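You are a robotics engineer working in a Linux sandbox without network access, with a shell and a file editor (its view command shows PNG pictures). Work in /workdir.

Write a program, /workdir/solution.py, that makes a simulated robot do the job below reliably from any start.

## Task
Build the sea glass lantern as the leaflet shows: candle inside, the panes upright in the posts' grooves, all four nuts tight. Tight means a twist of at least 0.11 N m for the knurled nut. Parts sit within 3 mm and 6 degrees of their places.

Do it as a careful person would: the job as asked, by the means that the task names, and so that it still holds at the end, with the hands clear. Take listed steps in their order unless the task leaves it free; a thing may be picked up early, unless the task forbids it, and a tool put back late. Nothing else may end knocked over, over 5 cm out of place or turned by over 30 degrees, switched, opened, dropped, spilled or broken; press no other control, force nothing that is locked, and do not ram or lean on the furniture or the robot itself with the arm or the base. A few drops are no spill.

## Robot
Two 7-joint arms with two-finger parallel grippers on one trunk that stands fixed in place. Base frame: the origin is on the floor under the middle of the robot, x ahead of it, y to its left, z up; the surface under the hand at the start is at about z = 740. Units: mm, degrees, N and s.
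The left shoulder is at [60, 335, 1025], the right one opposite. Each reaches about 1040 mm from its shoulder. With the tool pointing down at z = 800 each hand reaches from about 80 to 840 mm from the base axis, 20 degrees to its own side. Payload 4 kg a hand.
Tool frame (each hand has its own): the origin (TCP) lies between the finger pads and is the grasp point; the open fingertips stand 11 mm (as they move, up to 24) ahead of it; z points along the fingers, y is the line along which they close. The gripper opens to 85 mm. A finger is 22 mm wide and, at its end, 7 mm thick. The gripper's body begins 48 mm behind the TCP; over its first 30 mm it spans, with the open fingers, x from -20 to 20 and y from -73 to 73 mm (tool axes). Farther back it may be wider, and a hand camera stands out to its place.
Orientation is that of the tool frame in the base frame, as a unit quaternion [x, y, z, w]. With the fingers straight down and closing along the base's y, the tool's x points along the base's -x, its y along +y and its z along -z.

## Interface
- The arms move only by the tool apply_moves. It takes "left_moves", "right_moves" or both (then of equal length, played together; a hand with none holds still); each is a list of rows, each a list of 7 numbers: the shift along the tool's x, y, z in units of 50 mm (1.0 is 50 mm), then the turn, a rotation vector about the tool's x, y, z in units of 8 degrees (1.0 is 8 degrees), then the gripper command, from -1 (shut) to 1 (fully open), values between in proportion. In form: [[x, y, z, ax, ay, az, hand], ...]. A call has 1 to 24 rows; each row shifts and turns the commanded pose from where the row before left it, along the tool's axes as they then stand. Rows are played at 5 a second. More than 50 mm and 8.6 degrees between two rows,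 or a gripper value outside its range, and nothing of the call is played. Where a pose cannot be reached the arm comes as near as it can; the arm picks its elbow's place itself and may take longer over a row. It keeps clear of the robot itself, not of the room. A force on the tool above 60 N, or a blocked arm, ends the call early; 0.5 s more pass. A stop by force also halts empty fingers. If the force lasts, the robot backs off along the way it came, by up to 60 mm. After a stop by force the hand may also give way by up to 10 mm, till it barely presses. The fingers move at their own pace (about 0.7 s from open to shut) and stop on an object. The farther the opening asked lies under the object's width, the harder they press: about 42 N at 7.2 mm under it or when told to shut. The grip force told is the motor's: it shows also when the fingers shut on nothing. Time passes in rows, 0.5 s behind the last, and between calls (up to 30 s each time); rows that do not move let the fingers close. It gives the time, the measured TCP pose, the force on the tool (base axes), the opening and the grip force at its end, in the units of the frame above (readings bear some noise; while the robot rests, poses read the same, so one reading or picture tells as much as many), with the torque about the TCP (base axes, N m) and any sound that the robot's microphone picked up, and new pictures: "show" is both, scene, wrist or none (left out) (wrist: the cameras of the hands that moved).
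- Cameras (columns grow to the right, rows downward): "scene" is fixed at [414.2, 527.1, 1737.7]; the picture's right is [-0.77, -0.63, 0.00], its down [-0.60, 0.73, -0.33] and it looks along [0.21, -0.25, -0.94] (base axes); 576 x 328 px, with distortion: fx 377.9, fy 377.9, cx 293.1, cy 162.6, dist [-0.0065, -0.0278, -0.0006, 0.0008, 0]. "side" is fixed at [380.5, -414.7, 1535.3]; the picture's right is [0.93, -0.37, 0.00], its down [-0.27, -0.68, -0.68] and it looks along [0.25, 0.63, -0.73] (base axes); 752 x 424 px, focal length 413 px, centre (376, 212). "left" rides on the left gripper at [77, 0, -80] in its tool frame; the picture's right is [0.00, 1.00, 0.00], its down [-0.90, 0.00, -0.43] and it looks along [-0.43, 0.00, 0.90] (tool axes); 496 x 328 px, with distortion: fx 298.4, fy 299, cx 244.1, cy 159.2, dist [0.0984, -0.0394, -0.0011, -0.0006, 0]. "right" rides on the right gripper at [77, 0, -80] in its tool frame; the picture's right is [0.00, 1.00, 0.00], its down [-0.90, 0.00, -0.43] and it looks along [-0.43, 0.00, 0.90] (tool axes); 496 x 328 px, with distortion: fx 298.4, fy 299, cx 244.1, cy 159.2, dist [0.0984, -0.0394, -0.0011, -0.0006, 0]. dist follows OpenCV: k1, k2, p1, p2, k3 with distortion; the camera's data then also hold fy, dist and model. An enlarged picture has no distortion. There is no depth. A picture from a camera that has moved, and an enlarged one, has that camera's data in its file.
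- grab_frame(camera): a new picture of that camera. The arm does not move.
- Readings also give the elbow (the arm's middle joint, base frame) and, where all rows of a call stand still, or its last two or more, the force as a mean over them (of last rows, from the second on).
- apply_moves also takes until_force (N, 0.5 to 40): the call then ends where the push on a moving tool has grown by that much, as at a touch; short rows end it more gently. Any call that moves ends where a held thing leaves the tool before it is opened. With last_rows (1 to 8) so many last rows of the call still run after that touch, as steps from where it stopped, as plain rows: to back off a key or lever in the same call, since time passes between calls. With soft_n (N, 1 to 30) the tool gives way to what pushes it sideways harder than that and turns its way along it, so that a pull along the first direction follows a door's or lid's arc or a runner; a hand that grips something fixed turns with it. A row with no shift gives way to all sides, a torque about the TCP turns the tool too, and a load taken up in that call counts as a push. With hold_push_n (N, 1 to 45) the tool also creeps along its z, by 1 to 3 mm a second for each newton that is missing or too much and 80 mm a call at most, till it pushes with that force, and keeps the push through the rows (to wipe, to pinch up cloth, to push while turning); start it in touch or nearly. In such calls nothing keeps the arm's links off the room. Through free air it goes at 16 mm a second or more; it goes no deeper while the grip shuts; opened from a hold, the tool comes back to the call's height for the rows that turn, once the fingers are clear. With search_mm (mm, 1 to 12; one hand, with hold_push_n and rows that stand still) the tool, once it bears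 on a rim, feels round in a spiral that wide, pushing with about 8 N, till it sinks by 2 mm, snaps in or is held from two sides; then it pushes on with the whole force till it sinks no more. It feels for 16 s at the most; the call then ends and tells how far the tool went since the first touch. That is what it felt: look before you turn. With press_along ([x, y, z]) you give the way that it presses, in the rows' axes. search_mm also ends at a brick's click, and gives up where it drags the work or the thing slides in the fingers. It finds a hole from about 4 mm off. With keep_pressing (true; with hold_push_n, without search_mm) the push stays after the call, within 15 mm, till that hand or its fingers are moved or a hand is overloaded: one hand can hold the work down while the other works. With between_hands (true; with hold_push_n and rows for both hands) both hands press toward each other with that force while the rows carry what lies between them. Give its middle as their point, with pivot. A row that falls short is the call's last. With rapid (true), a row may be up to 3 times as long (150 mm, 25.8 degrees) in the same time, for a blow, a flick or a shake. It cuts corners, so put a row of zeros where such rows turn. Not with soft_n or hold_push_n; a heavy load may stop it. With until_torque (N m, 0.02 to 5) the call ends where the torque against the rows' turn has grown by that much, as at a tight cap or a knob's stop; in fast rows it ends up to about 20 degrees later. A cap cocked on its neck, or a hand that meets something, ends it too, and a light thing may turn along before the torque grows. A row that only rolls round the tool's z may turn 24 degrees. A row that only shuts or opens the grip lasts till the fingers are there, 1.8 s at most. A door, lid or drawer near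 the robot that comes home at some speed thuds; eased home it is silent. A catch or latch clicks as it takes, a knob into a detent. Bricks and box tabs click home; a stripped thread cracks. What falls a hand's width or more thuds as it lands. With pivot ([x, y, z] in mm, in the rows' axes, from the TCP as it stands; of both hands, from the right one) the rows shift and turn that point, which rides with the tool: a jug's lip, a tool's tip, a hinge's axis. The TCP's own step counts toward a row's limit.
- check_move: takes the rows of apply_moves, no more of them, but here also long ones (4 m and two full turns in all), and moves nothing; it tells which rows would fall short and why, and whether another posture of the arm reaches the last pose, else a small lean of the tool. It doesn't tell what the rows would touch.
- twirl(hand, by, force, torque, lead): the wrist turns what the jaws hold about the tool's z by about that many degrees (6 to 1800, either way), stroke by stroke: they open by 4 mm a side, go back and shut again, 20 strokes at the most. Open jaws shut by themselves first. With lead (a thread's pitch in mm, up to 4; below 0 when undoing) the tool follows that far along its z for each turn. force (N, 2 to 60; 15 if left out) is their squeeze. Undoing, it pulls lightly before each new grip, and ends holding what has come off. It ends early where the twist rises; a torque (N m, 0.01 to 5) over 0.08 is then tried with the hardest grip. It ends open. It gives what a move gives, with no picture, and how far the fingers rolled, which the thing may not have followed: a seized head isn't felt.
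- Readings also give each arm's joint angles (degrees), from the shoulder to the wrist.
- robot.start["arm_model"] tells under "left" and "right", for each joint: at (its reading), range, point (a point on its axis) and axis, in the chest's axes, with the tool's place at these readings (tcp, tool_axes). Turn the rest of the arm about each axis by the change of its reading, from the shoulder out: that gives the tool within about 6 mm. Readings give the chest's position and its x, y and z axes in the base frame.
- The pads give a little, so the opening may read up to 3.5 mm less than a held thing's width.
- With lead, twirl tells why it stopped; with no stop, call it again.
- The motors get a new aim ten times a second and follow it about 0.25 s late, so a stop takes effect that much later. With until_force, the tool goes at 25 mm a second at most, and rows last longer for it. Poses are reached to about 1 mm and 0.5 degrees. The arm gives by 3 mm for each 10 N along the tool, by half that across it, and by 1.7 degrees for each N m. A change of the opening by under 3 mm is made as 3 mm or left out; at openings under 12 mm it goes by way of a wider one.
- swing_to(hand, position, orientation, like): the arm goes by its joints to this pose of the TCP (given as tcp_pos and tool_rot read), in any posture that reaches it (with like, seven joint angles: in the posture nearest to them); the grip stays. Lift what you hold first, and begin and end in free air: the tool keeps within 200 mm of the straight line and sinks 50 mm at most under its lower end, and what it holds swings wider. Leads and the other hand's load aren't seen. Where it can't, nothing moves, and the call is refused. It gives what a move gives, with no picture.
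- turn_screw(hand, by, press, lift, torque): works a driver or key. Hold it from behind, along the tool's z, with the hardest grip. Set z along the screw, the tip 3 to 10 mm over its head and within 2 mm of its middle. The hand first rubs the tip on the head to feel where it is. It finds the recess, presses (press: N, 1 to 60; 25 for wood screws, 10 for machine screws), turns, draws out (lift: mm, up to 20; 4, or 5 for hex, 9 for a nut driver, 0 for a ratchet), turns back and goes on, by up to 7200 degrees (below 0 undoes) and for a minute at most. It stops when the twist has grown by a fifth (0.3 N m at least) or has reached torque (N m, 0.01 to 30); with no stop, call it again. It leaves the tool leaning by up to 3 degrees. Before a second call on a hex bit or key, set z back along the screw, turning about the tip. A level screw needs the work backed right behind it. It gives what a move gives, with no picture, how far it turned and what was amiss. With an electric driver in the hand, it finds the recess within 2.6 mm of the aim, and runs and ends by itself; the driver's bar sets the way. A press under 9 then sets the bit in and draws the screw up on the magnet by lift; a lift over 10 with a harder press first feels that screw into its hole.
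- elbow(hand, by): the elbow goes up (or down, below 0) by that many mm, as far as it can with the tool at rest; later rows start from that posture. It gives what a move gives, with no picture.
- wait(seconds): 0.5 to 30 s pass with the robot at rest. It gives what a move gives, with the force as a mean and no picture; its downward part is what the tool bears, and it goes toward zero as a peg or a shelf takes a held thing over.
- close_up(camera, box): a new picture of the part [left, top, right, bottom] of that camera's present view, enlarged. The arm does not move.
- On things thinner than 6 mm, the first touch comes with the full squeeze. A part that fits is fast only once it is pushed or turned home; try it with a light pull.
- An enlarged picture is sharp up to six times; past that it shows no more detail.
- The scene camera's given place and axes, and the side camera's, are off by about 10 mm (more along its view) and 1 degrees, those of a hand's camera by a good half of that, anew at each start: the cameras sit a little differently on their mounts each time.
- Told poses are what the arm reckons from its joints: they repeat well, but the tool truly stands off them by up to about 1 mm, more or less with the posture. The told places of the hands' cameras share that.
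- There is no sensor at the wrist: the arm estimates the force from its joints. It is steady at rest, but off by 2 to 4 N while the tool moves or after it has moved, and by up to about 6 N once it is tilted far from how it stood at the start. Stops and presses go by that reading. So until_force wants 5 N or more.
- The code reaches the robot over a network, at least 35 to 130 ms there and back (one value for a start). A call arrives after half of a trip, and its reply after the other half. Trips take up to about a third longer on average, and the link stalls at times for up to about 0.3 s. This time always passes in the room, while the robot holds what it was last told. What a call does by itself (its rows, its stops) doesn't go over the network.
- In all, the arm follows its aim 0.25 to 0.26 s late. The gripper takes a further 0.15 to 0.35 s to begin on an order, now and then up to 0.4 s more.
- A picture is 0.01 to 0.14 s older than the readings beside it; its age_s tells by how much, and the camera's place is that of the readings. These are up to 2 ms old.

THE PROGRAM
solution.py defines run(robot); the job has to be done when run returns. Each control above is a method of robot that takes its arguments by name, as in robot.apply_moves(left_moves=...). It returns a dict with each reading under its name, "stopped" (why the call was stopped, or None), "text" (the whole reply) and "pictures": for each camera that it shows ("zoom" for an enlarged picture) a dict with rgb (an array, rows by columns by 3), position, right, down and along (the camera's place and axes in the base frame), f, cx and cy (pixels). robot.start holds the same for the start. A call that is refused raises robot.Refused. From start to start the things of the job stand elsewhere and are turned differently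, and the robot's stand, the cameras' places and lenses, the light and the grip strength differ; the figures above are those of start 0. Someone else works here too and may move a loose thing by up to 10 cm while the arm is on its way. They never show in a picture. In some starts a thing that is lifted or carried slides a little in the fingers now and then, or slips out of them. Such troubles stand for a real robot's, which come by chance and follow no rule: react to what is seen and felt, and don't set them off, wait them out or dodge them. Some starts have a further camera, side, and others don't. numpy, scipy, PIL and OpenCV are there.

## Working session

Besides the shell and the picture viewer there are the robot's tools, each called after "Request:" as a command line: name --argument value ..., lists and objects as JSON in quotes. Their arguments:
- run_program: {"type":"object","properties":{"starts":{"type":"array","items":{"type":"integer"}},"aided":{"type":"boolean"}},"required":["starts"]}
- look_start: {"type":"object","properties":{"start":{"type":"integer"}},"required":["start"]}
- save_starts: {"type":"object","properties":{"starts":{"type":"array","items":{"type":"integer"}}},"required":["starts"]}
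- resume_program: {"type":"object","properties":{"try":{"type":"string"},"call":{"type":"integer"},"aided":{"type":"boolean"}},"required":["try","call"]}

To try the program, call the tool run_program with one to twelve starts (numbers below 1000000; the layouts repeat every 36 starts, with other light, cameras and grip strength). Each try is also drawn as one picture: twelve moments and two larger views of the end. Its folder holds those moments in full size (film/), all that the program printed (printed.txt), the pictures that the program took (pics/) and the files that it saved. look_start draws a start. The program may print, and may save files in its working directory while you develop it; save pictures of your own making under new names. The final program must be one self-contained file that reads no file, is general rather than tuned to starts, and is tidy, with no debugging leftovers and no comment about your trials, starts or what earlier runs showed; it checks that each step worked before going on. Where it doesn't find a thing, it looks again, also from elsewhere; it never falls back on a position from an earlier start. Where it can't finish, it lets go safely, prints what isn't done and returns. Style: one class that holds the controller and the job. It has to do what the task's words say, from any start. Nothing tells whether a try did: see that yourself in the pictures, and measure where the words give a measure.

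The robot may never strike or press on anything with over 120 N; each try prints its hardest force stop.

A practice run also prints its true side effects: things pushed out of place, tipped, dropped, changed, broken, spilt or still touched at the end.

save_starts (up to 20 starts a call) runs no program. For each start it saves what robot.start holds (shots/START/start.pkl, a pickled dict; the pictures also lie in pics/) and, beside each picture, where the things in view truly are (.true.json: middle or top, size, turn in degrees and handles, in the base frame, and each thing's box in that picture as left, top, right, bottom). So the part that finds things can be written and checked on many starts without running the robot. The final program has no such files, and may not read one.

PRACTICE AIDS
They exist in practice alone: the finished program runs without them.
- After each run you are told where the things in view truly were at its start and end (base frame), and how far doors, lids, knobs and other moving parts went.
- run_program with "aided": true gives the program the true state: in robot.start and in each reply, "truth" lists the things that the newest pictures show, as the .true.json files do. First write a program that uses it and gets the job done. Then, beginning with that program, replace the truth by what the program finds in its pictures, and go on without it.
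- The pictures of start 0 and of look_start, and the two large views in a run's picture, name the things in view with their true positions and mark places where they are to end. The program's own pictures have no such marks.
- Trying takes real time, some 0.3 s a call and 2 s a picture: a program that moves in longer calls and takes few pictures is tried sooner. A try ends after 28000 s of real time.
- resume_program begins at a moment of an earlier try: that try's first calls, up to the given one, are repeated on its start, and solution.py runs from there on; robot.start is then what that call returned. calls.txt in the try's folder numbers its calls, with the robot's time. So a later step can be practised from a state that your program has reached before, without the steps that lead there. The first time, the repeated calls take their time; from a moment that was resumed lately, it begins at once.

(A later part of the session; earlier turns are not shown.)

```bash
        self.tool, self.width = self.pose_in(reply, "left"), reply["left_grip_width"]
        if self.held and self.width < self.held.kind.width / 2:
            name, self.held = self.held.kind.name, None
            raise RuntimeError(f"the {name} has left the fingers")
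        return reply

    def rows(self, here, poses, step):
        rows = []
        for pose in poses:
            start, way, spin = here, (pose - here)[:3, 3], turn_of(inv(here) @ pose)
            count = int(max(norm(way) / step, norm(spin) / 8)) + 1
            for share in np.arange(1, count + 1) / count:
                there = shift(*share * way) @ start @ turn(*share * spin)
                change, here = inv(here) @ there, there
                rows.append(np.r_[change[:3, 3] / 50, turn_of(change) / 8, 2 * self.opening / WIDE_OPEN - 1].tolist())
        return rows

    def follow(self, poses, step, **options):
        """Takes the tool through poses; tells whether it got to the end without being stopped."""
        rows = self.rows(self.tool, poses, step)
        return not any(self.call("apply_moves", left_moves=rows[first:first + 24], **options)["stopped"]
                       for first in range(0, len(rows), 24))

    def glide(self, *poses, step=40.0):
        """Takes the tool through poses in free air."""
        if not self.follow(poses + poses[-1:], step):
            self.call("wait", seconds=1.0)
            raise RuntimeError("the arm was stopped on its way")
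        if norm((self.tool - poses[-1])[:3, 3]) > 8 or norm(turn_of(inv(self.tool) @ poses[-1])) > 3:
            raise RuntimeError("the arm fell short of its aim")

    def settle(self, goal):
        """Brings the tool exactly to a pose nearby."""
        for _ in range(3):
            if norm((self.tool - goal)[:3, 3]) < 0.25 and norm(turn_of(inv(self.tool) @ goal)) < 0.15:
                break
            self.glide(goal, step=15.0)

    def press(self, goal, step, force):
        """Moves gently toward a pose until something is touched; gives how far above the pose the tool ends."""
        self.follow([goal], step, until_force=force)
        return self.tool[2, 3] - goal[2, 3]

    def set_fingers(self, opening):
        self.opening = float(opening)
        self.follow([self.tool], 1.0)

    def aloft(self, tool):
        """A pose raised until the hand and its load clear everything on the table."""
        points = hand_points(self.width // 5 * 5)
        if self.held:
            points = np.vstack([points, apply(self.held.hold, corners_of(self.held.kind.solids[0]))])
        cruise = CRUISE if any(part.kind is ROOF for part in self.built) else CRUISE - 35
        return shift(z=max(cruise - apply(tool, points)[:, 2].min(), 0)) @ tool

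    def travel(self, goal):
        """Goes up, across and down to a pose."""
        start, end, path = self.aloft(self.tool), self.aloft(goal), []
        for a, b in ((self.tool, start), (start, end), (end, goal)):
            turning = 4 * norm(turn_of(inv(a) @ blend(a, b, 0.25)))
            count = int(np.ceil(max(norm((b - a)[:3, 3]) / 36, turning / 7.2) - 0.01))
            leg = [blend(a, b, (i + 1) / count) for i in range(count)]
            path += [within_reach(self.aloft(pose) if a is start else pose) for pose in leg]
        if path:
            self.glide(*path)

    def get_ready(self):
        """Parks the right hand aside and puts the left arm in a posture with room to roll either way."""
        right = self.pose_in(self.robot.start, "right")
        self.call("apply_moves", right_moves=self.rows(right, [placed(right, (350, -420, 1050))], 40.0))
        self.unwind()

    def unwind(self):
        self.call("swing_to", hand="left", position=[470.0, 330.0, 1020.0], like=[0, 15, 0, 100, 0, 55, 0],
                  orientation=Rotation.from_matrix(downward(0, 10)[:3, :3]).as_quat().tolist())

    # ------------------------------------------------------------ what stands where

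    def ground(self, point):
        return BOARD_TOP if distance(BOARD.solids, apply(inv(self.board), (*point[:2], TABLE))) < 0 else TABLE

    def lantern(self):
        """The base with all that is on it, as one shape."""
        edges, solids = [BASE.edges], list(BASE.solids)
        for part in self.built:
            edges.append(moved_edges(part.seat, part.kind.edges[::1 if part.kind is ROOF else 3]))
            solids += [(*apply(part.seat, solid[:3]), *np.abs(part.seat[:3, :3]).round() @ solid[3:6], solid[6])
                       for solid in part.kind.solids]
        return make_shape(edges, solids, count=1, rests=spins(3, 180 if len(self.built) > 1 else 90))

    def crowding(self, tool, opening, part):
        """How tight it is for the hand at a pose, with all but one part in its way; infinite where it would touch."""
        points = apply(tool, np.vstack([hand_points(opening), skin(finger_blocks(part.kind.width)[:2], 8)]))
        if min(points[:, 2].min() - TABLE, distance(BOARD.solids, apply(inv(self.board), points)).min()) < 0.2:
            return np.inf
        gap = self.clearance(points, part)
        return np.inf if gap < 2.5 else max(12 - gap, 0) / 3

    def clearance(self, points, part):
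        """How far points keep from the board's edge, the leaflet behind it and all parts but one."""
        things = [(other.pose, other.kind.solids) for other in self.loose + [self.base] if other is not part]
        things += [(self.base.pose @ other.seat, other.kind.solids) for other in self.built if part is not self.base]
        things += [(pose, [block(36, 11.5, 0, 22)]) for pose in self.holders]
        things += [(shift(z=-9.5) @ self.board, BOARD.solids),
                   (self.board @ shift(185, 0, -12) @ turn(y=12), [block(40, 370, 0, 350, (40, 0))])]
        middle = points.mean(0)
        span = norm(points - middle, axis=1).max() + 100
        return min(distance(solids, apply(inv(pose), points)).min() for pose, solids in things
                   if distance(solids, apply(inv(pose), middle)) < span or solids is BOARD.solids)

    def plan(self, part, goals, entry):
        """The easiest way to take a part and to lower it, from `entry` above, to one of some poses; or None."""
        kind, options, best = part.kind, [], None
        for (bother, hold), lean in product(kind.grips, kind.leans):
            pick = part.pose @ turn(x=lean) @ hold
            cost = bother + abs(lean) / 2 + strain(pick)
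            if cost < np.inf:
                cost += self.crowding(pick, kind.opening, part)
            if cost < np.inf:
                options += [Record(cost=cost + max(strain(goal @ hold), strain(shift(z=entry + 8) @ goal @ hold)),
                                   grip=hold, lean=turn(x=lean), goal=goal) for goal in goals]
        for option in sorted(options, key=lambda option: option.cost):
            if option.cost >= (best.cost if best else np.inf):
                break
            option.cost += self.crowding(option.goal @ option.grip, kind.opening, part)
            if option.cost < (best.cost if best else np.inf):
                best = option
        return best

    # ------------------------------------------------------------ looking

    def hiding(self, load):
        """The corners of what covers part of the hand camera's picture."""
        corners = [corners_of(np.add(solid, (0, 0, 0, 1, 0.5, 1, 0))) for solid in finger_blocks(self.width)[:8]]
        if load and self.held:
            corners += [apply(self.held.hold, corners_of(np.add(solid, (0, 0, 0, 2, 2, 2, 0))))
                        for solid in self.held.kind.solids]
        return [apply(self.tool, points) for points in corners]

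    def picture(self, pixel=FRAME / 2, height=FRAME[1]):
        half = FRAME / 2 * np.clip(height / FRAME[1], 1 / 6, 1)
        middle = np.clip(pixel, half, FRAME - half)
        box = np.round(np.r_[middle - half, middle + half]).astype(int).tolist()
        return self.robot.close_up(camera="left", box=box)["pictures"]["zoom"]

    def look(self, point=None, size=None, load=True):
        """The hand camera's whole view, or its enlarged view of so many mm round a point."""
        camera = self.tool @ self.mount
        if point is None:
            return make_view(self.picture(), camera, self.hiding(load))
        pixel, depth = project(Record(camera=camera, **vars(self.lens)), point)
        return make_view(self.picture(pixel, self.lens.f * size / max(depth, 1)), camera, self.hiding(load))

    def calibrate(self):
        """Finds how the camera truly sits on the hand, from how the open fingers show in it."""
        told = self.robot.start["pictures"]["left"]
        camera = shift(*told["position"])
        camera[:3, :3] = Rotation.from_matrix(np.c_[told["right"], told["down"], told["along"]]).as_matrix()
        rough = inv(self.pose_in(self.robot.start, "left")) @ camera
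        self.lens = Record(f=told["f"], centre=np.array([told["cx"], told["cy"]]))
        for aside in (0, -120, 120):
            self.glide(placed(downward(0, 25), (470, 330 + aside, 1020)))
            view = make_view(self.picture(), rough)
            hits = match(view, FINGERS, [shift(*rough[:3, 2] * depth) for depth in range(-24, 25, 2)], 30, normal=rough[:3, 2])
            _, pose = best_fit([view], FINGERS, hits[:3], (9, 9, 9, 0.3, 0.3, 0.3))
            pixels, depths = project(view, apply(pose, [(4, -46, -9), (4, 46, -9)]))
            views = [make_view(self.picture(pixel, 42 * view.f / depth), rough) for pixel, depth in zip(pixels, depths)]
            score, pose = fit(views, FINGERS, pose, (9, 9, 9, 3, 3, 3), (1.0, 0.6, 0.4, 0.3, 0.2, 0.2, 0.15))
            if score > 0.6 and norm(turn_of(pose)) < 3:
                self.mount = inv(pose) @ rough
                return
        raise RuntimeError("the hand camera doesn't show the fingers")

    def spot(self, views, kind):
        """The likeliest places of a kind of part in views from straight above, as (score, pose)."""
        found = []
        for view in views:
            under = shift(*on_plane(view, view.centre, np.array([0, 0, BOARD_TOP])))
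            hits = match(glass_only(view) if kind is PANE else view, kind, [under @ rest for rest in kind.rests], count=kind.count + 2)
            for _, pose in distinct(hits, kind.count + 3):
                if self.ground(pose[:3, 3]) == TABLE:
                    pose = placed(pose, on_plane(view, project(view, pose[:3, 3])[0], pose[:3, 3] - (0, 0, BOARD_TOP - TABLE)))
                hits = match(view, kind, [pose @ turn(z=angle) for angle in (-3, 0, 3)], 12)
                score, pose = best_fit([view], kind, hits[:1], (5, 5, 0, 0, 0, 5), (3, 2, 1))
                if score:
                    found.append((score * in_sight(view, seen_edges(view, kind, pose)[1]).mean() ** 0.5, pose))
        return distinct(found, 3 * kind.count + 2)

    def survey(self):
        """Looks the whole table over and notes where the board, the lantern and the loose parts are."""
        self.set_fingers(WIDE_OPEN)
        views = []
        for x, y in ((470, 500), (690, 500), (690, 220), (660, -70), (450, -70), (470, 220)):
            tool = downward(0, 25.5)
            self.travel(placed(tool, (x, y, TABLE + 400) - (tool @ self.mount)[:3, 3]))
            views.append(self.look())
        if self.board is None:
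            hits = [match(view, BOARD, [shift(*view.camera[:2, 3], BOARD_TOP) @ turn(z=angle) for angle in range(-6, 7)])[0]
                    for view in views]
            score, board = best_fit(views, BOARD, hits, (9, 9, 0, 0, 0, 3), (6, 3, 2, 1))
            if score < 0.4:
                raise RuntimeError("the board isn't to be seen")
            self.board = board
        hits = self.spot(views, self.lantern())
        if not hits or hits[0][0] < 0.3:
            raise RuntimeError("the base isn't to be seen")
        self.note_base(hits[0][1])
        self.loose = []
        for kind in (ROOF, PANE, POST, CANDLE, NUT):
            missing = kind.count - sum(part.kind is kind for part in self.built)
            for score, pose in self.spot(views, kind) if missing else []:
                part = Record(kind=kind, pose=pose, colour=glass_colour(views, pose) if kind is PANE else None)
                if missing and score > 0.3 and (kind is not PANE or part.colour) and self.stands_free(part):
                    if score > (0.7 if kind is NUT else 0.5) or self.examine(part):
                        self.loose.append(part)
                        missing -= 1
        self.holders = self.holders or [part.pose for part in self.loose if part.kind is PANE]

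    def stands_free(self, part):
        middle = middle_of(part.kind, part.pose)
        return all(distance(other.kind.solids, apply(inv(other.pose), (*middle[:2], other.pose[2, 3] + 5))) > 8
                   for other in self.loose + [self.base])

    def note_base(self, pose):
        """Notes the base's pose, by the quarter turn that keeps its label on the side where it was."""
        if self.base.pose is not None:
            pose = pose @ turn(z=90 * round(turn_of(inv(pose) @ self.base.pose)[2] / 90))
        self.base.pose = pose

    def viewpoints(self, part, span, slant):
        """Poses from which the camera sees a part from about so far off and so slanted: the best from each of three sides."""
        point, found = middle_of(part.kind, part.pose), []
        for yaw in heading(point - SHOULDER) + np.array([0, 70, -70]):
            options = []
            for pitch in (0, 12, 25, 38, 50):
                camera = downward(yaw, pitch) @ self.mount
                tool = within_reach(self.aloft(placed(downward(yaw, pitch), point - apply(camera, (0, 0, span)))))
                camera = tool @ self.mount
                sight = point - camera[:3, 3]
                hidden = self.clearance(point - np.linspace(0.08, 0.8, 40)[:, None] * sight, part) < 10
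                off_middle, off_plumb = np.degrees(np.arccos(np.clip([unit(sight) @ camera[:3, 2], -unit(sight)[2]], -1, 1)))
                options.append((strain(tool) + 9 * hidden + (off_middle / 10) ** 2 + abs(off_plumb - slant) / 5, tool))
            found.append(min(options, key=lambda option: option[0]))
        return [tool for cost, tool in sorted(found, key=lambda option: option[0]) if cost < np.inf]

    def examine(self, part):
        """Goes to look at a loose part closely, from a second side if need be; tells whether it is there."""
        for tool in self.viewpoints(part, 300 if part.kind is ROOF else 250, 25 if part.kind is NUT else 12)[:2]:
            self.travel(tool)
            if self.sight(part, afresh=True):
                return True
        return False

    def guesses(self, part):
        """The ways in which a part may rest where it was last seen."""
        kind, middle = part.kind, middle_of(part.kind, part.pose)
        if kind is not NUT:
            return [placed(rest, part.pose[:3, 3]) for rest in kind.rests]
        ways = [tilt @ spin for tilt in (np.eye(4), turn(x=180)) for spin in spins(6, 30)]
        ways += [side @ turn(y=tilt) @ spin for side in spins(20) for tilt in (35, 90, 145) for spin in spins(15, 30)]
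        poses = [placed(way, middle - middle_of(kind, way)) for way in ways]
        return [shift(z=self.ground(middle) - apply(pose, kind.edges[:, :3])[:, 2].min()) @ pose for pose in poses]

    def sight(self, part, afresh=False):
        """Measures a loose part from where the hand is; tells whether it was seen."""
        kind = part.kind
        view = self.look(middle_of(kind, part.pose), size_of(kind) + (45 if afresh else 20))
        hits = match(view, kind, self.guesses(part) if afresh else [part.pose], 20, cell=0.4 if kind is NUT else 0.8)
        fits = []
        for _, pose in hits[:8 if kind is NUT else 3]:
            loose = 3 if kind is PANE or abs(pose[2, 2]) < 0.98 else 0
            fits.append(fit([view], kind, pose, (5, 5, 0.3 * (kind in (PANE, ROOF)), loose, loose * (kind is NUT), 5),
                            axes=pose if kind is PANE else None))
        score, pose = max(fits, key=lambda hit: hit[0], default=(0.0, None))
        if score > 0.45:
            part.pose = pose
        return score > 0.45

    def sight_lantern(self, seat=np.eye(4)):
        """Measures the lantern from where the hand is, most closely at the rods by a seat; tells whether it was seen."""
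        shape, view = self.lantern(), self.look()
        for angles, reach in (([0], 4), (range(-42, 43, 3), 130)):
            hits = match(view, shape, [self.base.pose @ turn(z=angle) for angle in angles], reach, cell=1.2)
            hits = [match(view, shape, [pose], 10)[0] for _, pose in hits[:4]]
            score, pose = best_fit([view], shape, hits, (5, 5, 0.1, 0, 0, 3))
            if score > 0.4:
                break
        else:
            return False
        tips = apply(pose, np.c_[RODS, np.full(4, ROD_TOP - 3)][np.argsort(norm(RODS - seat[:2, 3], axis=1))])
        views = [self.look(tip, 36) for tip in tips[in_sight(view, project(view, tips)[0])][:2]]
        if views:
            spare = len(views) - 1
            score, closer = fit(views, ROD_TIPS, pose, (1, 1, 0.5 * spare, 0, 0, 0.5 * spare), (0.9, 0.6, 0.4, 0.3))
            pose = closer if score > 0.4 else pose
        self.base.pose = pose
        return True

    def examine_lantern(self):
        for tool in self.viewpoints(self.base, 340, 0):
            self.travel(tool)
            if self.sight_lantern():
                return
        raise RuntimeError("the lantern isn't where it was")

    def read_label(self):
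        """Turns the base's frame so that its red label lies on the -y side."""
        self.examine_lantern()
        strips = np.array([[(x, -y, 15) for x in range(-24, 25, 4)] for y in np.arange(72, 80, 0.25)])
        for closer in (False, True):
            redness = []
            for spin in spins(90):
                side = self.base.pose @ spin
                if closer:
                    self.travel(within_reach(shift(*apply(side, (0, -90, 0))[:2] - (self.tool @ self.mount)[:2, 3]) @ self.tool))
                view = self.look(apply(side, (0, -76, 12)), 80)
                redness.append(np.median(sample(view.lab, project(view, apply(side, strips))[0])[..., 1], axis=1).max())
            if np.diff(np.sort(redness))[-1] > 10:
                self.base.pose = self.base.pose @ spins(90)[int(np.argmax(redness))]
                return
        raise RuntimeError("the base's label isn't to be seen")

    def gauge(self):
        """Measures how the held part sits in the fingers."""
        part, pads = self.held, self.tool @ shift(z=fingertip(self.width) - 11)
        kind, pose = part.kind, self.tool @ part.hold
        pixels = project(Record(camera=self.tool @ self.mount, **vars(self.lens)), apply(pose, corners_of(kind.solids[0])))[0]
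        low, high = np.clip([pixels.min(0) - 20, pixels.max(0) + 20], 0, FRAME)
        view = make_view(self.picture((low + high) / 2, ((high - low) / FRAME).max() * FRAME[1]),
                         self.tool @ self.mount, self.hiding(False))
        freedom = (3, 0.3, 3, 0.3, 3, 0 if kind is CANDLE else 0.5)
        score, found = fit([view], kind, pose, freedom, axes=pads)
        slid = [pads @ shift(z=out) @ turn(y=angle) @ inv(pads) @ pose for out in (-3, 0, 3, 7) for angle in range(-15, 16, 3)]
        other = best_fit([view], kind, match(view, kind, slid, 10, cell=0.5, normal=pads[:3, 2])[:3], freedom, axes=pads)
        if other[0] > score + 0.03:
            score, found = other
        if score < 0.3:
            raise RuntimeError(f"the {kind.name} doesn't show in the fingers")
        part.hold = inv(self.tool) @ found

    def lookout(self, tool, seat):
        """A pose near another, and turned alike, from which the rods by a seat show past the held part."""
        view, options = self.look(), []
        view.clear = cv2.erode(view.clear, np.ones((25, 25), np.uint8))
        tips = apply(self.base.pose, np.c_[RODS, np.full(4, ROD_TOP)])
        deck = apply(self.base.pose, skin(BASE.solids[:1], 40))
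        worth = np.where(norm(RODS - seat[:2, 3], axis=1) < 60, 3.0, 1.0)
        level = turn(z=heading(tool[:3, 0]))
        for way in product((-160, -120, -90, -60, -30, 0, 30), (-150, -110, -70, -35, 0, 35, 70, 110, 150), (0, 40, 80)):
            option = within_reach(shift(*apply(level, way)) @ self.aloft(tool))
            view.camera = option @ self.mount
            shown = np.sort(worth * in_sight(view, project(view, tips)[0]))[-2:].sum()
            shown += 2 * in_sight(view, project(view, deck)[0]).mean()
            options.append((shown - norm((option - tool)[:3, 3]) / 120 - min(strain(option), 99) / 5, option))
        return max(options, key=lambda option: option[0])[1]

    # ------------------------------------------------------------ handling parts

    def grasp(self, part, plan):
        """Closes the fingers on a part, after a last look at it from just above."""
        kind = part.kind
        self.opening = kind.opening
        aim = part.pose @ plan.lean @ plan.grip
        self.travel(within_reach(shift(z=75 if kind is BASE else 60) @ aim))
        if not (self.sight_lantern(plan.grip) if kind is BASE else self.sight(part)):
            raise RuntimeError(f"the {kind.name} isn't where it was")
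        tool = part.pose @ plan.lean @ plan.grip
        if apart(tool, aim) > 8:
            raise RuntimeError(f"the {kind.name} has been moved")
        self.glide(within_reach(shift(z=60 if kind is BASE else 32) @ tool))
        if self.press(tool, 5.0, 8) > 4:
            raise RuntimeError(f"something is in the fingers' way at the {kind.name}")
        self.set_fingers(0)
        if abs(self.width - kind.width) > 3:
            raise RuntimeError(f"the fingers missed the {kind.name}")

    def take(self, part, plan):
        self.grasp(part, plan)
        pose = part.pose @ plan.lean
        part.hold = inv(self.tool) @ pose
        part.hold = shift(y=-apply(part.hold, plan.grip[:3, 3])[1]) @ part.hold
        self.loose = [other for other in self.loose if other is not part]
        self.held = part
        self.glide(within_reach(shift(*30 * pose[:3, 2] if part.kind is PANE else (0, 0, 30)) @ self.tool), step=8.0)

    def let_go(self):
        """Opens the fingers and draws them up off the part."""
        opening = self.held.kind.opening if self.held else min(self.width + 14, WIDE_OPEN)
        self.held = None
        self.set_fingers(opening)
        self.glide(within_reach(shift(z=35) @ self.tool), step=15.0)

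    def insert(self, seat):
        """Lowers the held part to its seat on the lantern, feeling round for the way in if it lands on something."""
        part, entry = self.held, self.held.kind.entry
        for attempt, offset in enumerate(np.vstack([np.zeros((2, 2)), circle(1.0, 6), circle(2.2, 6, phase=30)])):
            if attempt in (0, 1, 8):
                self.travel(self.lookout(shift(z=entry) @ self.base.pose @ seat @ inv(part.hold), seat))
                self.gauge()
                if not self.sight_lantern(seat):
                    raise RuntimeError("the lantern isn't where it was")
            goal = shift(*offset) @ self.base.pose @ seat @ inv(part.hold)
            if attempt in (0, 1, 8):
                self.travel(shift(z=entry + 12) @ goal)
            self.settle(shift(z=entry + 4) @ goal)
            left = self.press(shift(z=max(entry - 12, -1.5)) @ goal, 1.5, 6)
            if 2 < left < entry - 6:
                left = self.press(shift(z=6) @ goal, 5.0, 12)
                left = self.press(shift(z=-1.5) @ goal, 2.0, 10)
            if left < (5 if part.kind is ROOF else 1.5):
                return
            self.glide(shift(z=entry + 4 - left) @ self.tool, step=10.0)
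        raise RuntimeError(f"the {part.kind.name} doesn't go into its place")

    def set_down(self, pose):
        """Puts the held part down on the table or the board."""
        part = self.held
        self.travel(shift(z=20) @ pose @ inv(part.hold))
        self.gauge()
        self.settle(shift(z=5) @ pose @ inv(part.hold))
        self.press(shift(z=-1) @ pose @ inv(part.hold), 1.0, 6)
        self.let_go()
        part.pose = pose
        self.loose.append(part)

    def free_spots(self, part):
        """Level places within easy reach, the roomiest and nearest first."""
        found = []
        for x, y in product(range(400, 700, 40), range(-100, 620, 40)):
            rim_gap = abs(distance([block(170, 370, -999, 999)], apply(inv(self.board), (x, y, TABLE))))
            if rim_gap > part.kind.solids[0][3] + 20 and 430 < norm((x, y) - SHOULDER[:2]) < 640:
                room = min(self.clearance(np.array([(x, y, BOARD_TOP + 150.0)]), part),
                           *[norm(other.pose[:2, 3] - (x, y)) - norm(other.kind.solids[0][3:5]) for other in self.loose + [self.base] if other is not part])
                found.append((min(room, 110) - norm(part.pose[:2, 3] - (x, y)) / 20, shift(x, y, self.ground((x, y)))))
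        return [pose for _, pose in sorted(found, key=lambda spot: -spot[0])]

    def shift_over(self, part):
        """Sets a part down nearer and more upright, as a step toward a grip that will do for mounting it."""
        upright = [rest for rest in part.kind.alike]
        on_edge = [side @ shift(z=11.15) @ turn(y=90) @ shift(z=-7.5) @ spin for side in spins(30) for spin in spins(30)]
        for rests in [upright] + [on_edge] * (part.kind is NUT):
            for spot in self.free_spots(part)[:6:2]:
                plan = self.plan(part, [spot @ rest for rest in rests], 10)
                if plan:
                    self.take(part, plan)
                    self.set_down(plan.goal)
                    return
        raise RuntimeError(f"there is no way to grip the {part.kind.name}")

    # ------------------------------------------------------------ the job

    def draw_base_near(self):
        """Slides the base toward the robot by one of its rods, if the arm can't work all round it where it stands."""
        base, options = self.base, []
        excess = norm(base.pose[:2, 3] - SHOULDER[:2]) - 615
        if excess < 5:
            return
        outline = apply(base.pose, skin([block(77, 77, 5, 20)], 8))
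        margin = min(self.clearance(outline, base) - 1, 6)
        for length, way in product(np.arange(10, excess + 30, 5), circle(1, 36)):
            left = norm(base.pose[:2, 3] + length * way - SHOULDER[:2]) - 615
            if left < excess - length / 2:
                gaps = [self.clearance(outline + (*share * length * way, 0), base) for share in (0.25, 0.5, 0.75, 1)]
                if min(gaps) > margin:
                    options.append((4 * max(left, 0) + length - min(gaps[-1], 14), shift(*length * way)))
        for _, slide in sorted(options, key=lambda option: option[0])[:5]:
            plan = self.plan(base, [slide @ base.pose], 0)
            if plan:
                self.grasp(base, plan)
                self.follow([slide @ self.tool], 5.0, until_force=20)
                base.pose = slide @ base.pose
                self.let_go()
                self.examine_lantern()
                return

    def mount_part(self, kind, seat, colour=None):
        """Takes a loose part of a kind to its seat on the lantern and sees that it sits there."""
        choice = [part for part in self.loose if part.kind is kind and part.colour == colour]
        if not choice:
            raise RuntimeError(f"no loose {kind.name} is to be seen")
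        part = min(choice, key=lambda part: norm(part.pose[:2, 3] - SHOULDER[:2]))
        for _ in range(5):
            if not self.examine(part):
                raise RuntimeError(f"the {kind.name} isn't where it was")
            plan = self.plan(part, [self.base.pose @ seat @ spin for spin in kind.alike], kind.entry)
            if plan:
                break
            self.shift_over(part)
        else:
            raise RuntimeError(f"the {kind.name} doesn't come to lie so that it can be mounted")
        self.take(part, plan)
        self.insert(inv(self.base.pose) @ plan.goal)
        self.let_go()
        part.seat = seat
        self.built.append(part)

    def sight_nut(self, rod):
        """Measures the nut on a rod from two sides; gives its pose."""
        top, views = apply(self.base.pose, (*rod, ROD_TOP)), []
        self.opening = 50.0
        for yaw in (40, -40):
            self.travel(within_reach(placed(downward(heading(top - SHOULDER) + yaw), top + (0, 0, 82))))
            views.append(self.look(top, 50))
        guesses = [placed(spin, top - (0, 0, depth)) for depth in (12, 8, 4) for spin in spins(6, 30)]
        score, pose = best_fit(views, NUT, match(views[0], NUT, guesses, 12, cell=0.4)[:6], (3, 3, 5, 2, 2, 5), (3, 2, 1.2, 0.7, 0.5, 0.35))
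        if score < 0.45:
            raise RuntimeError("the nut doesn't show on its rod")
        return pose

    def tighten(self, rod):
        """Runs the nut on a rod down to the roof and tightens it."""
        tight = False
        for _ in range(7):
            nut = self.sight_nut(rod)
            if tight and nut[2, 3] - self.base.pose[2, 3] < 129.5:
                return
            upright = placed(turn(z=heading(nut[:3, 0])), middle_of(NUT, nut) - (0, 0, 7.5))
            tool = min((upright @ grip(NUT.width, (0, 0, 7.5), spin, 0) for spin in NUT.alike),
                       key=lambda tool: abs(wrap(heading(tool[:3, 0]) - heading(wrist_of(tool)))))
            self.opening = 32.0
            self.glide(shift(z=18) @ tool)
            self.settle(tool)
            reply = self.call("twirl", hand="left", by=1800, lead=THREAD_PITCH, torque=TWIST)
            tight = "rose to the torque" in reply["text"]
            self.glide(shift(z=25) @ self.tool)
        raise RuntimeError("the nut doesn't get tight")

    def recover(self):
        """After a failed step: puts down what is held, lifts the hand clear and looks the table over again."""
        if self.held:
            self.set_down(self.held.pose)
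        elif self.opening == 0:
            self.let_go()
        self.travel(self.aloft(self.tool))
        self.survey()

    def attempt(self, step, *arguments):
        for tries_left in reversed(range(4)):
            try:
                return step(*arguments)
            except RuntimeError as trouble:
                if not tries_left:
                    raise
                print(f"Trying again: {trouble}.")
                self.recover()

    def far_first(self, seats):
        return sorted(seats, key=lambda seat: -norm((self.base.pose @ seat)[:2, 3] - SHOULDER[:2]))

    def build(self):
        self.get_ready()
        self.calibrate()
        self.survey()
        self.attempt(self.read_label)
        self.attempt(self.draw_base_near)
        self.attempt(self.mount_part, CANDLE, shift(z=24))
        for seat in self.far_first([shift(*rod, 20) for rod in RODS]):
            self.attempt(self.mount_part, POST, seat)
        for side, colour in zip(spins(90), ("blue", "green") * 2):
            self.attempt(self.mount_part, PANE, side @ shift(0, -52, 24), colour)
        self.attempt(self.mount_part, ROOF, shift(z=120))
        for rod in RODS[[0, 2, 1, 3]]:
            self.attempt(self.mount_part, NUT, shift(*rod, 133))
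            self.attempt(self.tighten, rod)
            self.built[-1].seat = shift(*rod, 128)
        self.travel(placed(downward(0, 10), (470, 330, 1020)))


def run(robot):
    try:
        LanternBuilder(robot).build()
    except (RuntimeError, robot.Refused) as trouble:
        print(f"Not done: {trouble}.")
E
sed -i 's/^from itertools import product/from functools import cache\nfrom itertools import product/' dev/p1_core.py
cat > dev/hooks.py <<'E'


# ======== DEV HOOKS
import pickle as _pk, time as _tm, traceback as _tb
np.set_printoptions(precision=2, suppress=True, linewidth=200)
_S = Record(n=0, log=None, clock=0, t0=_tm.time(), truth=[], fits=[], depth=0)
def _log(*a):
    if _S.log is None: _S.log = open('log.txt', 'w')
    print('%6.1f' % _S.clock + ' ' * _S.depth, *a, file=_S.log, flush=True)
def _ps(P): return 'None' if P is None else '%s y%.1f t%.1f' % (P[:3, 3], heading(P[:3, 0]), tilt_of(P))
_mv, _fit = make_view, fit
def make_view(picture, camera, hiding=()):
    v = _mv(picture, camera, hiding); _S.n += 1; v.n = _S.n
    _pk.dump(dict(n=_S.pic, f=picture['f'], cx=picture['cx'], cy=picture['cy'], camera=camera, hiding=list(hiding), tool=_S.me.tool, width=_S.me.width), open('v%03d.pk' % _S.n, 'wb'))
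    return v
def fit(views, shape, pose, *a, **k):
    s, P = _fit(views, shape, pose, *a, **k); _S.fits.append(([v.n for v in views], shape, s, P, pose)); return s, P
class _Robot:
    def __init__(s, r): s.r = r; s.start = r.start; s.Refused = r.Refused; _S.pic = 0; _S.calls = 0
    def __getattr__(s, name):
        def f(**k):
            r = getattr(s.r, name)(**k); _S.clock = r.get('clock', _S.clock); _S.calls += 1
            if name == 'close_up':
                _S.pic += 1; _S.truth = r.get('truth') or []
            if 'left_tcp_pos' in r:
                txt = ' | '.join(l.replace('the force on the tool changed by as much as was asked', 'TOUCH') for l in r['text'].split('\n') if not l.startswith(('left_', 'right_', 'clock', 'chest', 'left joints', 'right joints')))
                _log('.%d' % _S.calls, name[:5], len(k.get('left_moves', [])), {a: b for a, b in k.items() if a in ('until_force', 'until_torque', 'torque')} or '', np.array(r['left_tcp_pos']), 'F', r['left_contact_force'], 'T', r['left_ft_torque'], 'w', r['left_grip_width'], r['left_grasp_force'], np.round(r['left_joint angles']).astype(int).tolist(), txt)
            return r
        return f
def _wrap(name):
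    fn = getattr(LanternBuilder, name)
    def g(self, *a, **k):
        _S.me = self; n0 = len(_S.fits); part = a[0] if a and hasattr(a[0], 'kind') else self.held
        before = part.hold.copy() if name == 'gauge' else self.base.pose if name == 'sight_lantern' else None
        if name in ('mount_part', 'tighten'):
            _pk.dump({k: v for k, v in vars(self).items() if k != 'robot'}, open('state%d.pk' % _S.calls, 'wb'))
        if name not in _QUIET: _log('>', name, part.kind.name if part else getattr(a[0], 'name', '') if a else '', 'rt%.0f' % (_tm.time() - _S.t0))
        _S.depth += 1; r = None
        try:
            r = fn(self, *a, **k); return r
        except RuntimeError as e:
            _log('!!', name, e); raise
        finally:
            _S.depth -= 1
            best = {}
            for vs, shape, s, P, P0 in _S.fits[n0:]:
                key = (tuple(vs), id(shape))
                if key not in best or s > best[key][2]: best[key] = (vs, shape, s, P, P0)
            del _S.fits[n0:]
            if name != 'survey':
                for vs, shape, s, P, P0 in best.values():
                    nm = getattr(shape, 'name', '?'); T = [t for t in _S.truth if (nm if nm != '?' else 'base') in t['name']]
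                    T = min(T, key=lambda t: norm(np.array(t['centre'][:2]) - P[:2, 3])) if T else None
                    _log('=', name, nm, 'v', vs, '%.2f' % s, _ps(P), *(('TRUE', T['centre'][:2], T['foot_top_z'][0], T.get('yaw'), T.get('tilt')) if T else ()))
                    _pk.dump((vs, shape.edges.astype(np.float32), shape.solids, s, P, P0, name, nm), open('fits.pk', 'ab'))
            if name == 'survey':
                _log('= base', _ps(self.base.pose))
                for p in self.loose: _log('= loose', p.kind.name, p.colour, _ps(p.pose))
            if name == 'plan': _log('= plan', r and ('%.1f' % r.cost, 'pick', _ps(part.pose @ r.lean @ r.grip), 'place', _ps(r.goal @ r.grip), 'lean', turn_of(r.lean)[0].round()))
            if name == 'gauge':
                c = apply(inv(before), (0, 0, 13)); _log('= slid', part.kind.name, apply(part.hold, c) - (0, 0, 13), turn_of(part.hold @ inv(before)), 'foot', (part.hold - before)[:3, 3])
            if name == 'sight_lantern': _log('= moved', (self.base.pose - before)[:3, 3], '%.2f' % turn_of(self.base.pose @ inv(before))[2], r)
    setattr(LanternBuilder, name, g)
_QUIET = ('sight', 'gauge', 'plan', 'sight_lantern', 'sight_nut')
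for _n in 'calibrate survey examine sight sight_lantern read_label gauge plan take insert set_down shift_over draw_base_near mount_part sight_nut tighten recover is_seated'.split():
    if hasattr(LanternBuilder, _n): _wrap(_n)
_run = run
def run(robot):
    try: _run(_Robot(robot))
    except Exception: print(_tb.format_exc()[-1500:])
    print('clock', _S.clock, 'real %.0f' % (_tm.time() - _S.t0), 'pics', _S.n)
E
cat > dev/build.py <<'E'
import sys
parts=[open(f'/workdir/dev/{n}.py').read() for n in ('p1_core','p2_parts','p3_job')]
src=parts[0]+''.join(p.split('\n',1)[1] for p in parts[1:])
for extra in sys.argv[1:]: src+=open(f'/workdir/dev/{extra}.py').read()
open('/workdir/solution.py','w').write(src); compile(src,'solution.py','exec'); print(len(src.split('\n')),'lines')
E
cat > dev/dry.py <<'E'
"""kinematic dry run on all layouts with vision stubbed"""
import sys,json,glob,pickle,time; sys.path.insert(0,'/workdir/dev')
from vt import NOM
from p3_job import *
def things(s):
    T={}
    for f in glob.glob(f'/workdir/shots/{s}/pics/*.true.json'):
        j=json.load(open(f))
        for t in (j if isinstance(j,list) else j['things']): T[(t['name'],tuple(t['centre']))]=t
    return list(T.values())
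class Dry(LanternBuilder):
    def __init__(s,n):
        super().__init__(Record(start=pickle.load(open(f'/workdir/shots/{n}/start.pkl','rb')))); s.T=things(n); s.out=[]; s.n=0
    def get_ready(s): s.tool=placed(downward(0,10),(470,330,1020))
    def calibrate(s): s.mount=NOM; s.lens=Record(f=298.4,centre=np.array([244.,159]))
    def follow(s,poses,step,**k): s.n+=len(s.rows(s.tool,poses,step))+2.5; s.tool=poses[-1]; s.width=max(s.opening,s.w if hasattr(s,'w') else 0); return True
    def picture(s,*a): return dict(rgb=np.zeros((324,496,3)),f=302.9,cx=248,cy=162)
    def survey(s,*a,**k):
        if s.board is not None: raise KeyError('resurvey')
        c=min(t['centre'] for t in s.T if 'post' in t['name']); s.board=shift(c[0]+105,c[1]-165,752)
        for t in s.T:
            for k in (BASE,CANDLE,POST,PANE,ROOF,NUT):
                if k.name in t['name']:
                    P=shift(*t['centre'][:2],t['foot_top_z'][0])@turn(z=90 if k is PANE else t.get('yaw') or 0)
                    if k is NUT:
                        P=P@turn(y=t.get('tilt',0))@turn(z=15*(t.get('tilt',0)<80)); P=shift(z=t['foot_top_z'][0]-apply(P,k.edges[:,:3])[:,2].min())@P
                    if k is BASE: s.base.pose=P
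                    else: s.loose.append(Record(kind=k,pose=P,colour=t['name'].split()[0] if k is PANE else None))
        s.holders=[p.pose for p in s.loose if p.kind is PANE]; s.b0=s.base.pose
    def sight(s,*a,**k): return True
    sight_lantern=gauge=read_label=is_seated=sight
    def tighten(s,rod,*a):
        t=placed(downward(0),apply(s.base.pose,(*rod,133+26+18)))
        if strain(t)==np.inf: s.out.append('NUTFAR%.0f'%norm(wrist_of(t)))
    def plan(s,part,*a):
        r=super().plan(part,*a); s.w=part.kind.width
        s.out.append(part.kind.name[:2]+('%.0f/%.0f'%(r.cost,180-tilt_of(r.grip))+('L%.0f'%abs(turn_of(r.lean)[0]) if abs(turn_of(r.lean)[0])>1 else '') if r else '--')); return r
if __name__=='__main__':
  for n in map(int,sys.argv[1:]) if sys.argv[1:] else range(36):
    d=Dry(n); t0=time.time()
    try: d.build()
    except (RuntimeError,KeyError) as e: d.out.append('FAIL %s'%e)
    print(n,'d%.0f>%.0f'%(apart(d.b0,d.base.pose),norm(d.base.pose[:2,3]-SHOULDER[:2])),' '.join(d.out),'%.0fs %.0fs'%(d.n/5,time.time()-t0),flush=True)
E
python3 dev/dry.py 2>&1 | tail -60
```

```text
0 d0>535 ca1/15 po2/5 po1/15 po2/5 po1/15 pa0/10 pa1/0 pa0/10 pa2/10 ro2/16 nu2/0 nu2/0 nu2/0 nu3/15 294s 7s
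1 d10>615 ba1/30 ca1/0 po1/15 po2/15 po1/15 po1/15 pa1/0 pa0/10 pa2/10 pa2/10 ro2/16 nu2/0 nu2/0 nu3/0 nu2/0 295s 8s
2 d45>615 ba1/30 ca1/15 po1/15 po1/15 po2/5 po1/15 pa0/10 pa1/10 pa1/10 pa6/20L4 ro4/20 nu2/0 nu2/0 nu2/0 nu3/15 298s 8s
3 d0>606 ca1/15 po1/15 po1/15 po1/5 po1/15 pa1/10 pa0/10 pa1/10 pa5/20L4 ro4/20 nu2/0 nu3/0 nu2/0 nu4/15 285s 6s
4 d60>611 ba1/30 ca1/0 po1/15 po1/15 po1/15 po1/15 pa1/10 pa0/10 pa2/10 pa5/20L4 ro5/20 nu3/0 nu2/0 nu9/30 nu2/0 304s 8s
5 d0>604 ca1/0 po1/15 po1/15 po1/15 po1/15 pa2/10 pa0/10 pa2/10 pa-- pa9/40L4 pa0/10 ro3/16 nu2/0 nu2/0 nu2/0 nu4/0 302s 6s
6 d0>586 ca2/0 po1/15 po1/15 po1/15 po1/15 pa1/10 pa0/10 pa1/10 pa3/20 ro2/15 nu2/0 nu2/0 nu-- nu-- nu-- nu-- nu-- nu9/155 nu11/60 nu2/0 324s 6s
7 d60>615 ba1/30 ca1/0 po1/15 po1/15 po2/15 po1/15 pa1/10 pa0/10 pa2/20 pa-- pa9/40L4 pa0/10 ro3/17 nu3/0 nu2/0 nu2/0 nu4/15 321s 8s
8 d0>534 ca1/0 po1/15 po1/15 po1/15 po1/15 pa0/10 pa1/10 pa0/10 pa2/10 ro2/16 nu2/0 nu2/0 nu2/0 nu2/0 284s 7s
9 d80>617 ba1/30 ca2/15 po1/15 po2/15 po2/5 po1/15 pa0/10 pa1/0 pa1/10 pa7/20L4 ro4/20 nu2/0 nu3/0 nu9/30 nu2/0 299s 8s
10 d45>615 ba1/30 ca2/15 po1/15 po1/15 po2/5 po1/15 pa1/10 pa0/10 pa1/10 pa5/20L4 ro4/20 nu3/0 nu7/30 nu2/0 nu3/15 304s 7s
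11 d0>592 ca1/15 po1/15 po1/15 po1/5 po1/15 pa1/10 pa0/10 pa1/10 pa2/10 ro2/16 nu2/0 nu2/0 nu2/0 nu2/0 283s 6s
Trying again: there is no way to grip the nut.
12 d40>642 ba1/30 ca9/45 po1/15 po1/15 po1/15 po1/15 pa0/10 pa1/10 pa1/10 pa7/20L4 ro4/20 nu2/0 nu3/15 NUTFAR737 nu-- nu-- nu-- nu-- nu-- nu-- nu-- FAIL 'resurvey' 262s 9s
13 d0>574 ca1/0 po1/15 po2/5 po1/15 po1/15 pa0/10 pa1/10 pa1/10 pa8/30L4 ro3/20 nu2/0 nu2/0 nu2/0 nu2/0 285s 6s
14 d10>616 ba1/30 ca1/0 po1/15 po1/15 po1/15 po1/15 pa0/10 pa1/10 pa0/10 pa2/10 ro2/17 nu3/0 nu2/0 nu2/0 nu3/0 298s 7s
15 d0>590 ca1/0 po1/15 po1/15 po2/5 po1/15 pa0/10 pa0/10 pa0/10 pa2/10 ro2/16 nu2/0 nu2/0 nu2/0 nu2/0 286s 6s
16 d0>554 ca1/0 po1/15 po2/5 po1/15 po1/15 pa0/10 pa0/10 pa0/10 pa2/10 ro2/16 nu2/0 nu2/0 nu2/0 nu2/0 283s 7s
17 d25>615 ba1/30 ca1/0 po1/15 po1/15 po1/15 po1/15 pa1/10 pa0/10 pa2/10 pa2/10 ro2/16 nu3/0 nu2/0 nu2/0 nu2/0 294s 8s
18 d0>601 ca1/0 po1/15 po1/15 po2/15 po1/15 pa1/10 pa0/10 pa1/10 pa2/10 ro3/17 nu2/0 nu3/0 nu2/0 nu2/0 283s 6s
19 d50>615 ba1/30 ca1/0 po1/15 po2/15 po1/15 po1/15 pa1/10 pa0/10 pa2/10 pa-- pa9/40L4 pa0/10 ro3/17 nu2/0 nu10/30 nu2/0 nu3/0 313s 7s
20 d0>600 ca5/15 po1/15 po1/15 po1/15 po1/15 pa0/10 pa0/10 pa0/10 pa3/20 ro1/15 nu2/0 nu2/0 nu3/0 nu2/0 285s 6s
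21 d0>592 ca3/0 po1/15 po1/15 po1/15 po1/15 pa1/10 pa0/10 pa1/10 pa2/10 ro2/16 nu2/0 nu2/0 nu2/0 nu2/0 289s 6s
22 d0>539 ca1/0 po1/15 po1/15 po1/15 po1/15 pa0/10 pa1/10 pa0/10 pa2/10 ro2/16 nu-- nu-- nu-- nu-- nu10/155 nu12/60 nu2/0 nu3/0 nu-- nu-- nu-- nu-- nu10/155 nu13/60 358s 5s
23 d0>602 ca1/0 po1/15 po1/15 po1/15 po1/15 pa1/10 pa0/10 pa1/10 pa2/10 ro3/17 nu2/0 nu2/0 nu2/0 nu2/0 288s 6s
Trying again: there is no way to grip the nut.
24 d0>557 ca1/0 po1/15 po1/15 po1/15 po1/15 pa1/10 pa0/10 pa1/10 pa2/10 ro2/16 nu-- nu-- nu-- nu-- nu-- nu-- nu-- FAIL 'resurvey' 206s 3s
25 d10>615 ba1/30 ca1/0 po1/15 po1/15 po1/15 po1/15 pa1/10 pa0/10 pa1/10 pa2/10 ro3/17 nu2/0 nu3/0 nu2/0 nu2/0 292s 7s
Trying again: there is no way to grip the nut.
26 d0>616 ca1/0 po1/15 po1/15 po1/15 po1/15 pa1/10 pa0/10 pa1/10 pa5/20L4 ro4/20 nu2/0 nu3/0 nu2/0 nu-- nu-- nu-- nu-- nu-- nu-- nu-- FAIL 'resurvey' 264s 6s
27 d10>616 ba1/30 ca1/0 po1/15 po1/15 po1/15 po1/15 pa1/10 pa0/10 pa1/10 pa2/10 ro2/16 nu4/0 nu3/0 nu2/0 nu2/0 304s 7s
28 d25>614 ba1/30 ca1/0 po1/15 po1/15 po1/15 po1/15 pa1/10 pa0/10 pa1/10 pa2/10 ro2/16 nu3/0 nu2/0 nu3/0 nu2/0 301s 7s
29 d0>574 ca1/0 po1/15 po2/5 po2/5 po1/15 pa1/0 pa0/10 pa1/10 pa2/10 ro2/16 nu2/0 nu2/0 nu2/0 nu3/15 290s 6s
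30 d0>547 ca1/0 po2/5 po1/15 po2/5 po1/15 pa1/10 pa0/10 pa1/0 pa2/10 ro2/16 nu2/0 nu2/0 nu2/0 nu2/0 300s 7s
31 d0>599 ca1/0 po1/15 po1/15 po1/15 po1/15 pa0/10 pa1/10 pa0/10 pa3/10L2 ro1/15 nu2/0 nu2/0 nu2/0 nu2/0 279s 6s
32 d0>586 ca2/0 po1/15 po1/15 po1/15 po1/15 pa1/10 pa0/10 pa1/10 pa3/20 ro2/15 nu4/15 nu2/0 nu2/0 nu2/0 292s 6s
33 d0>600 ca1/15 po1/15 po1/15 po1/15 po1/15 pa1/0 pa0/10 pa2/10 pa2/10 ro2/16 nu2/0 nu2/0 nu2/0 nu2/0 288s 7s
34 d0>587 ca2/15 po1/15 po1/15 po1/15 po1/15 pa0/10 pa1/10 pa1/10 pa6/20L4 ro4/20 nu2/0 nu2/0 nu2/0 nu3/0 282s 7s
Trying again: there is no way to grip the nut.
35 d0>594 ca1/15 po2/15 po1/15 po2/5 po1/15 pa1/0 pa0/10 pa2/10 pa5/20L4 ro5/20 nu-- nu-- nu-- nu-- nu-- nu-- nu-- FAIL 'resurvey' 214s 3s
```

```bash
cd /workdir && python3 dev/build.py hooks
```

```text
1211 lines
```

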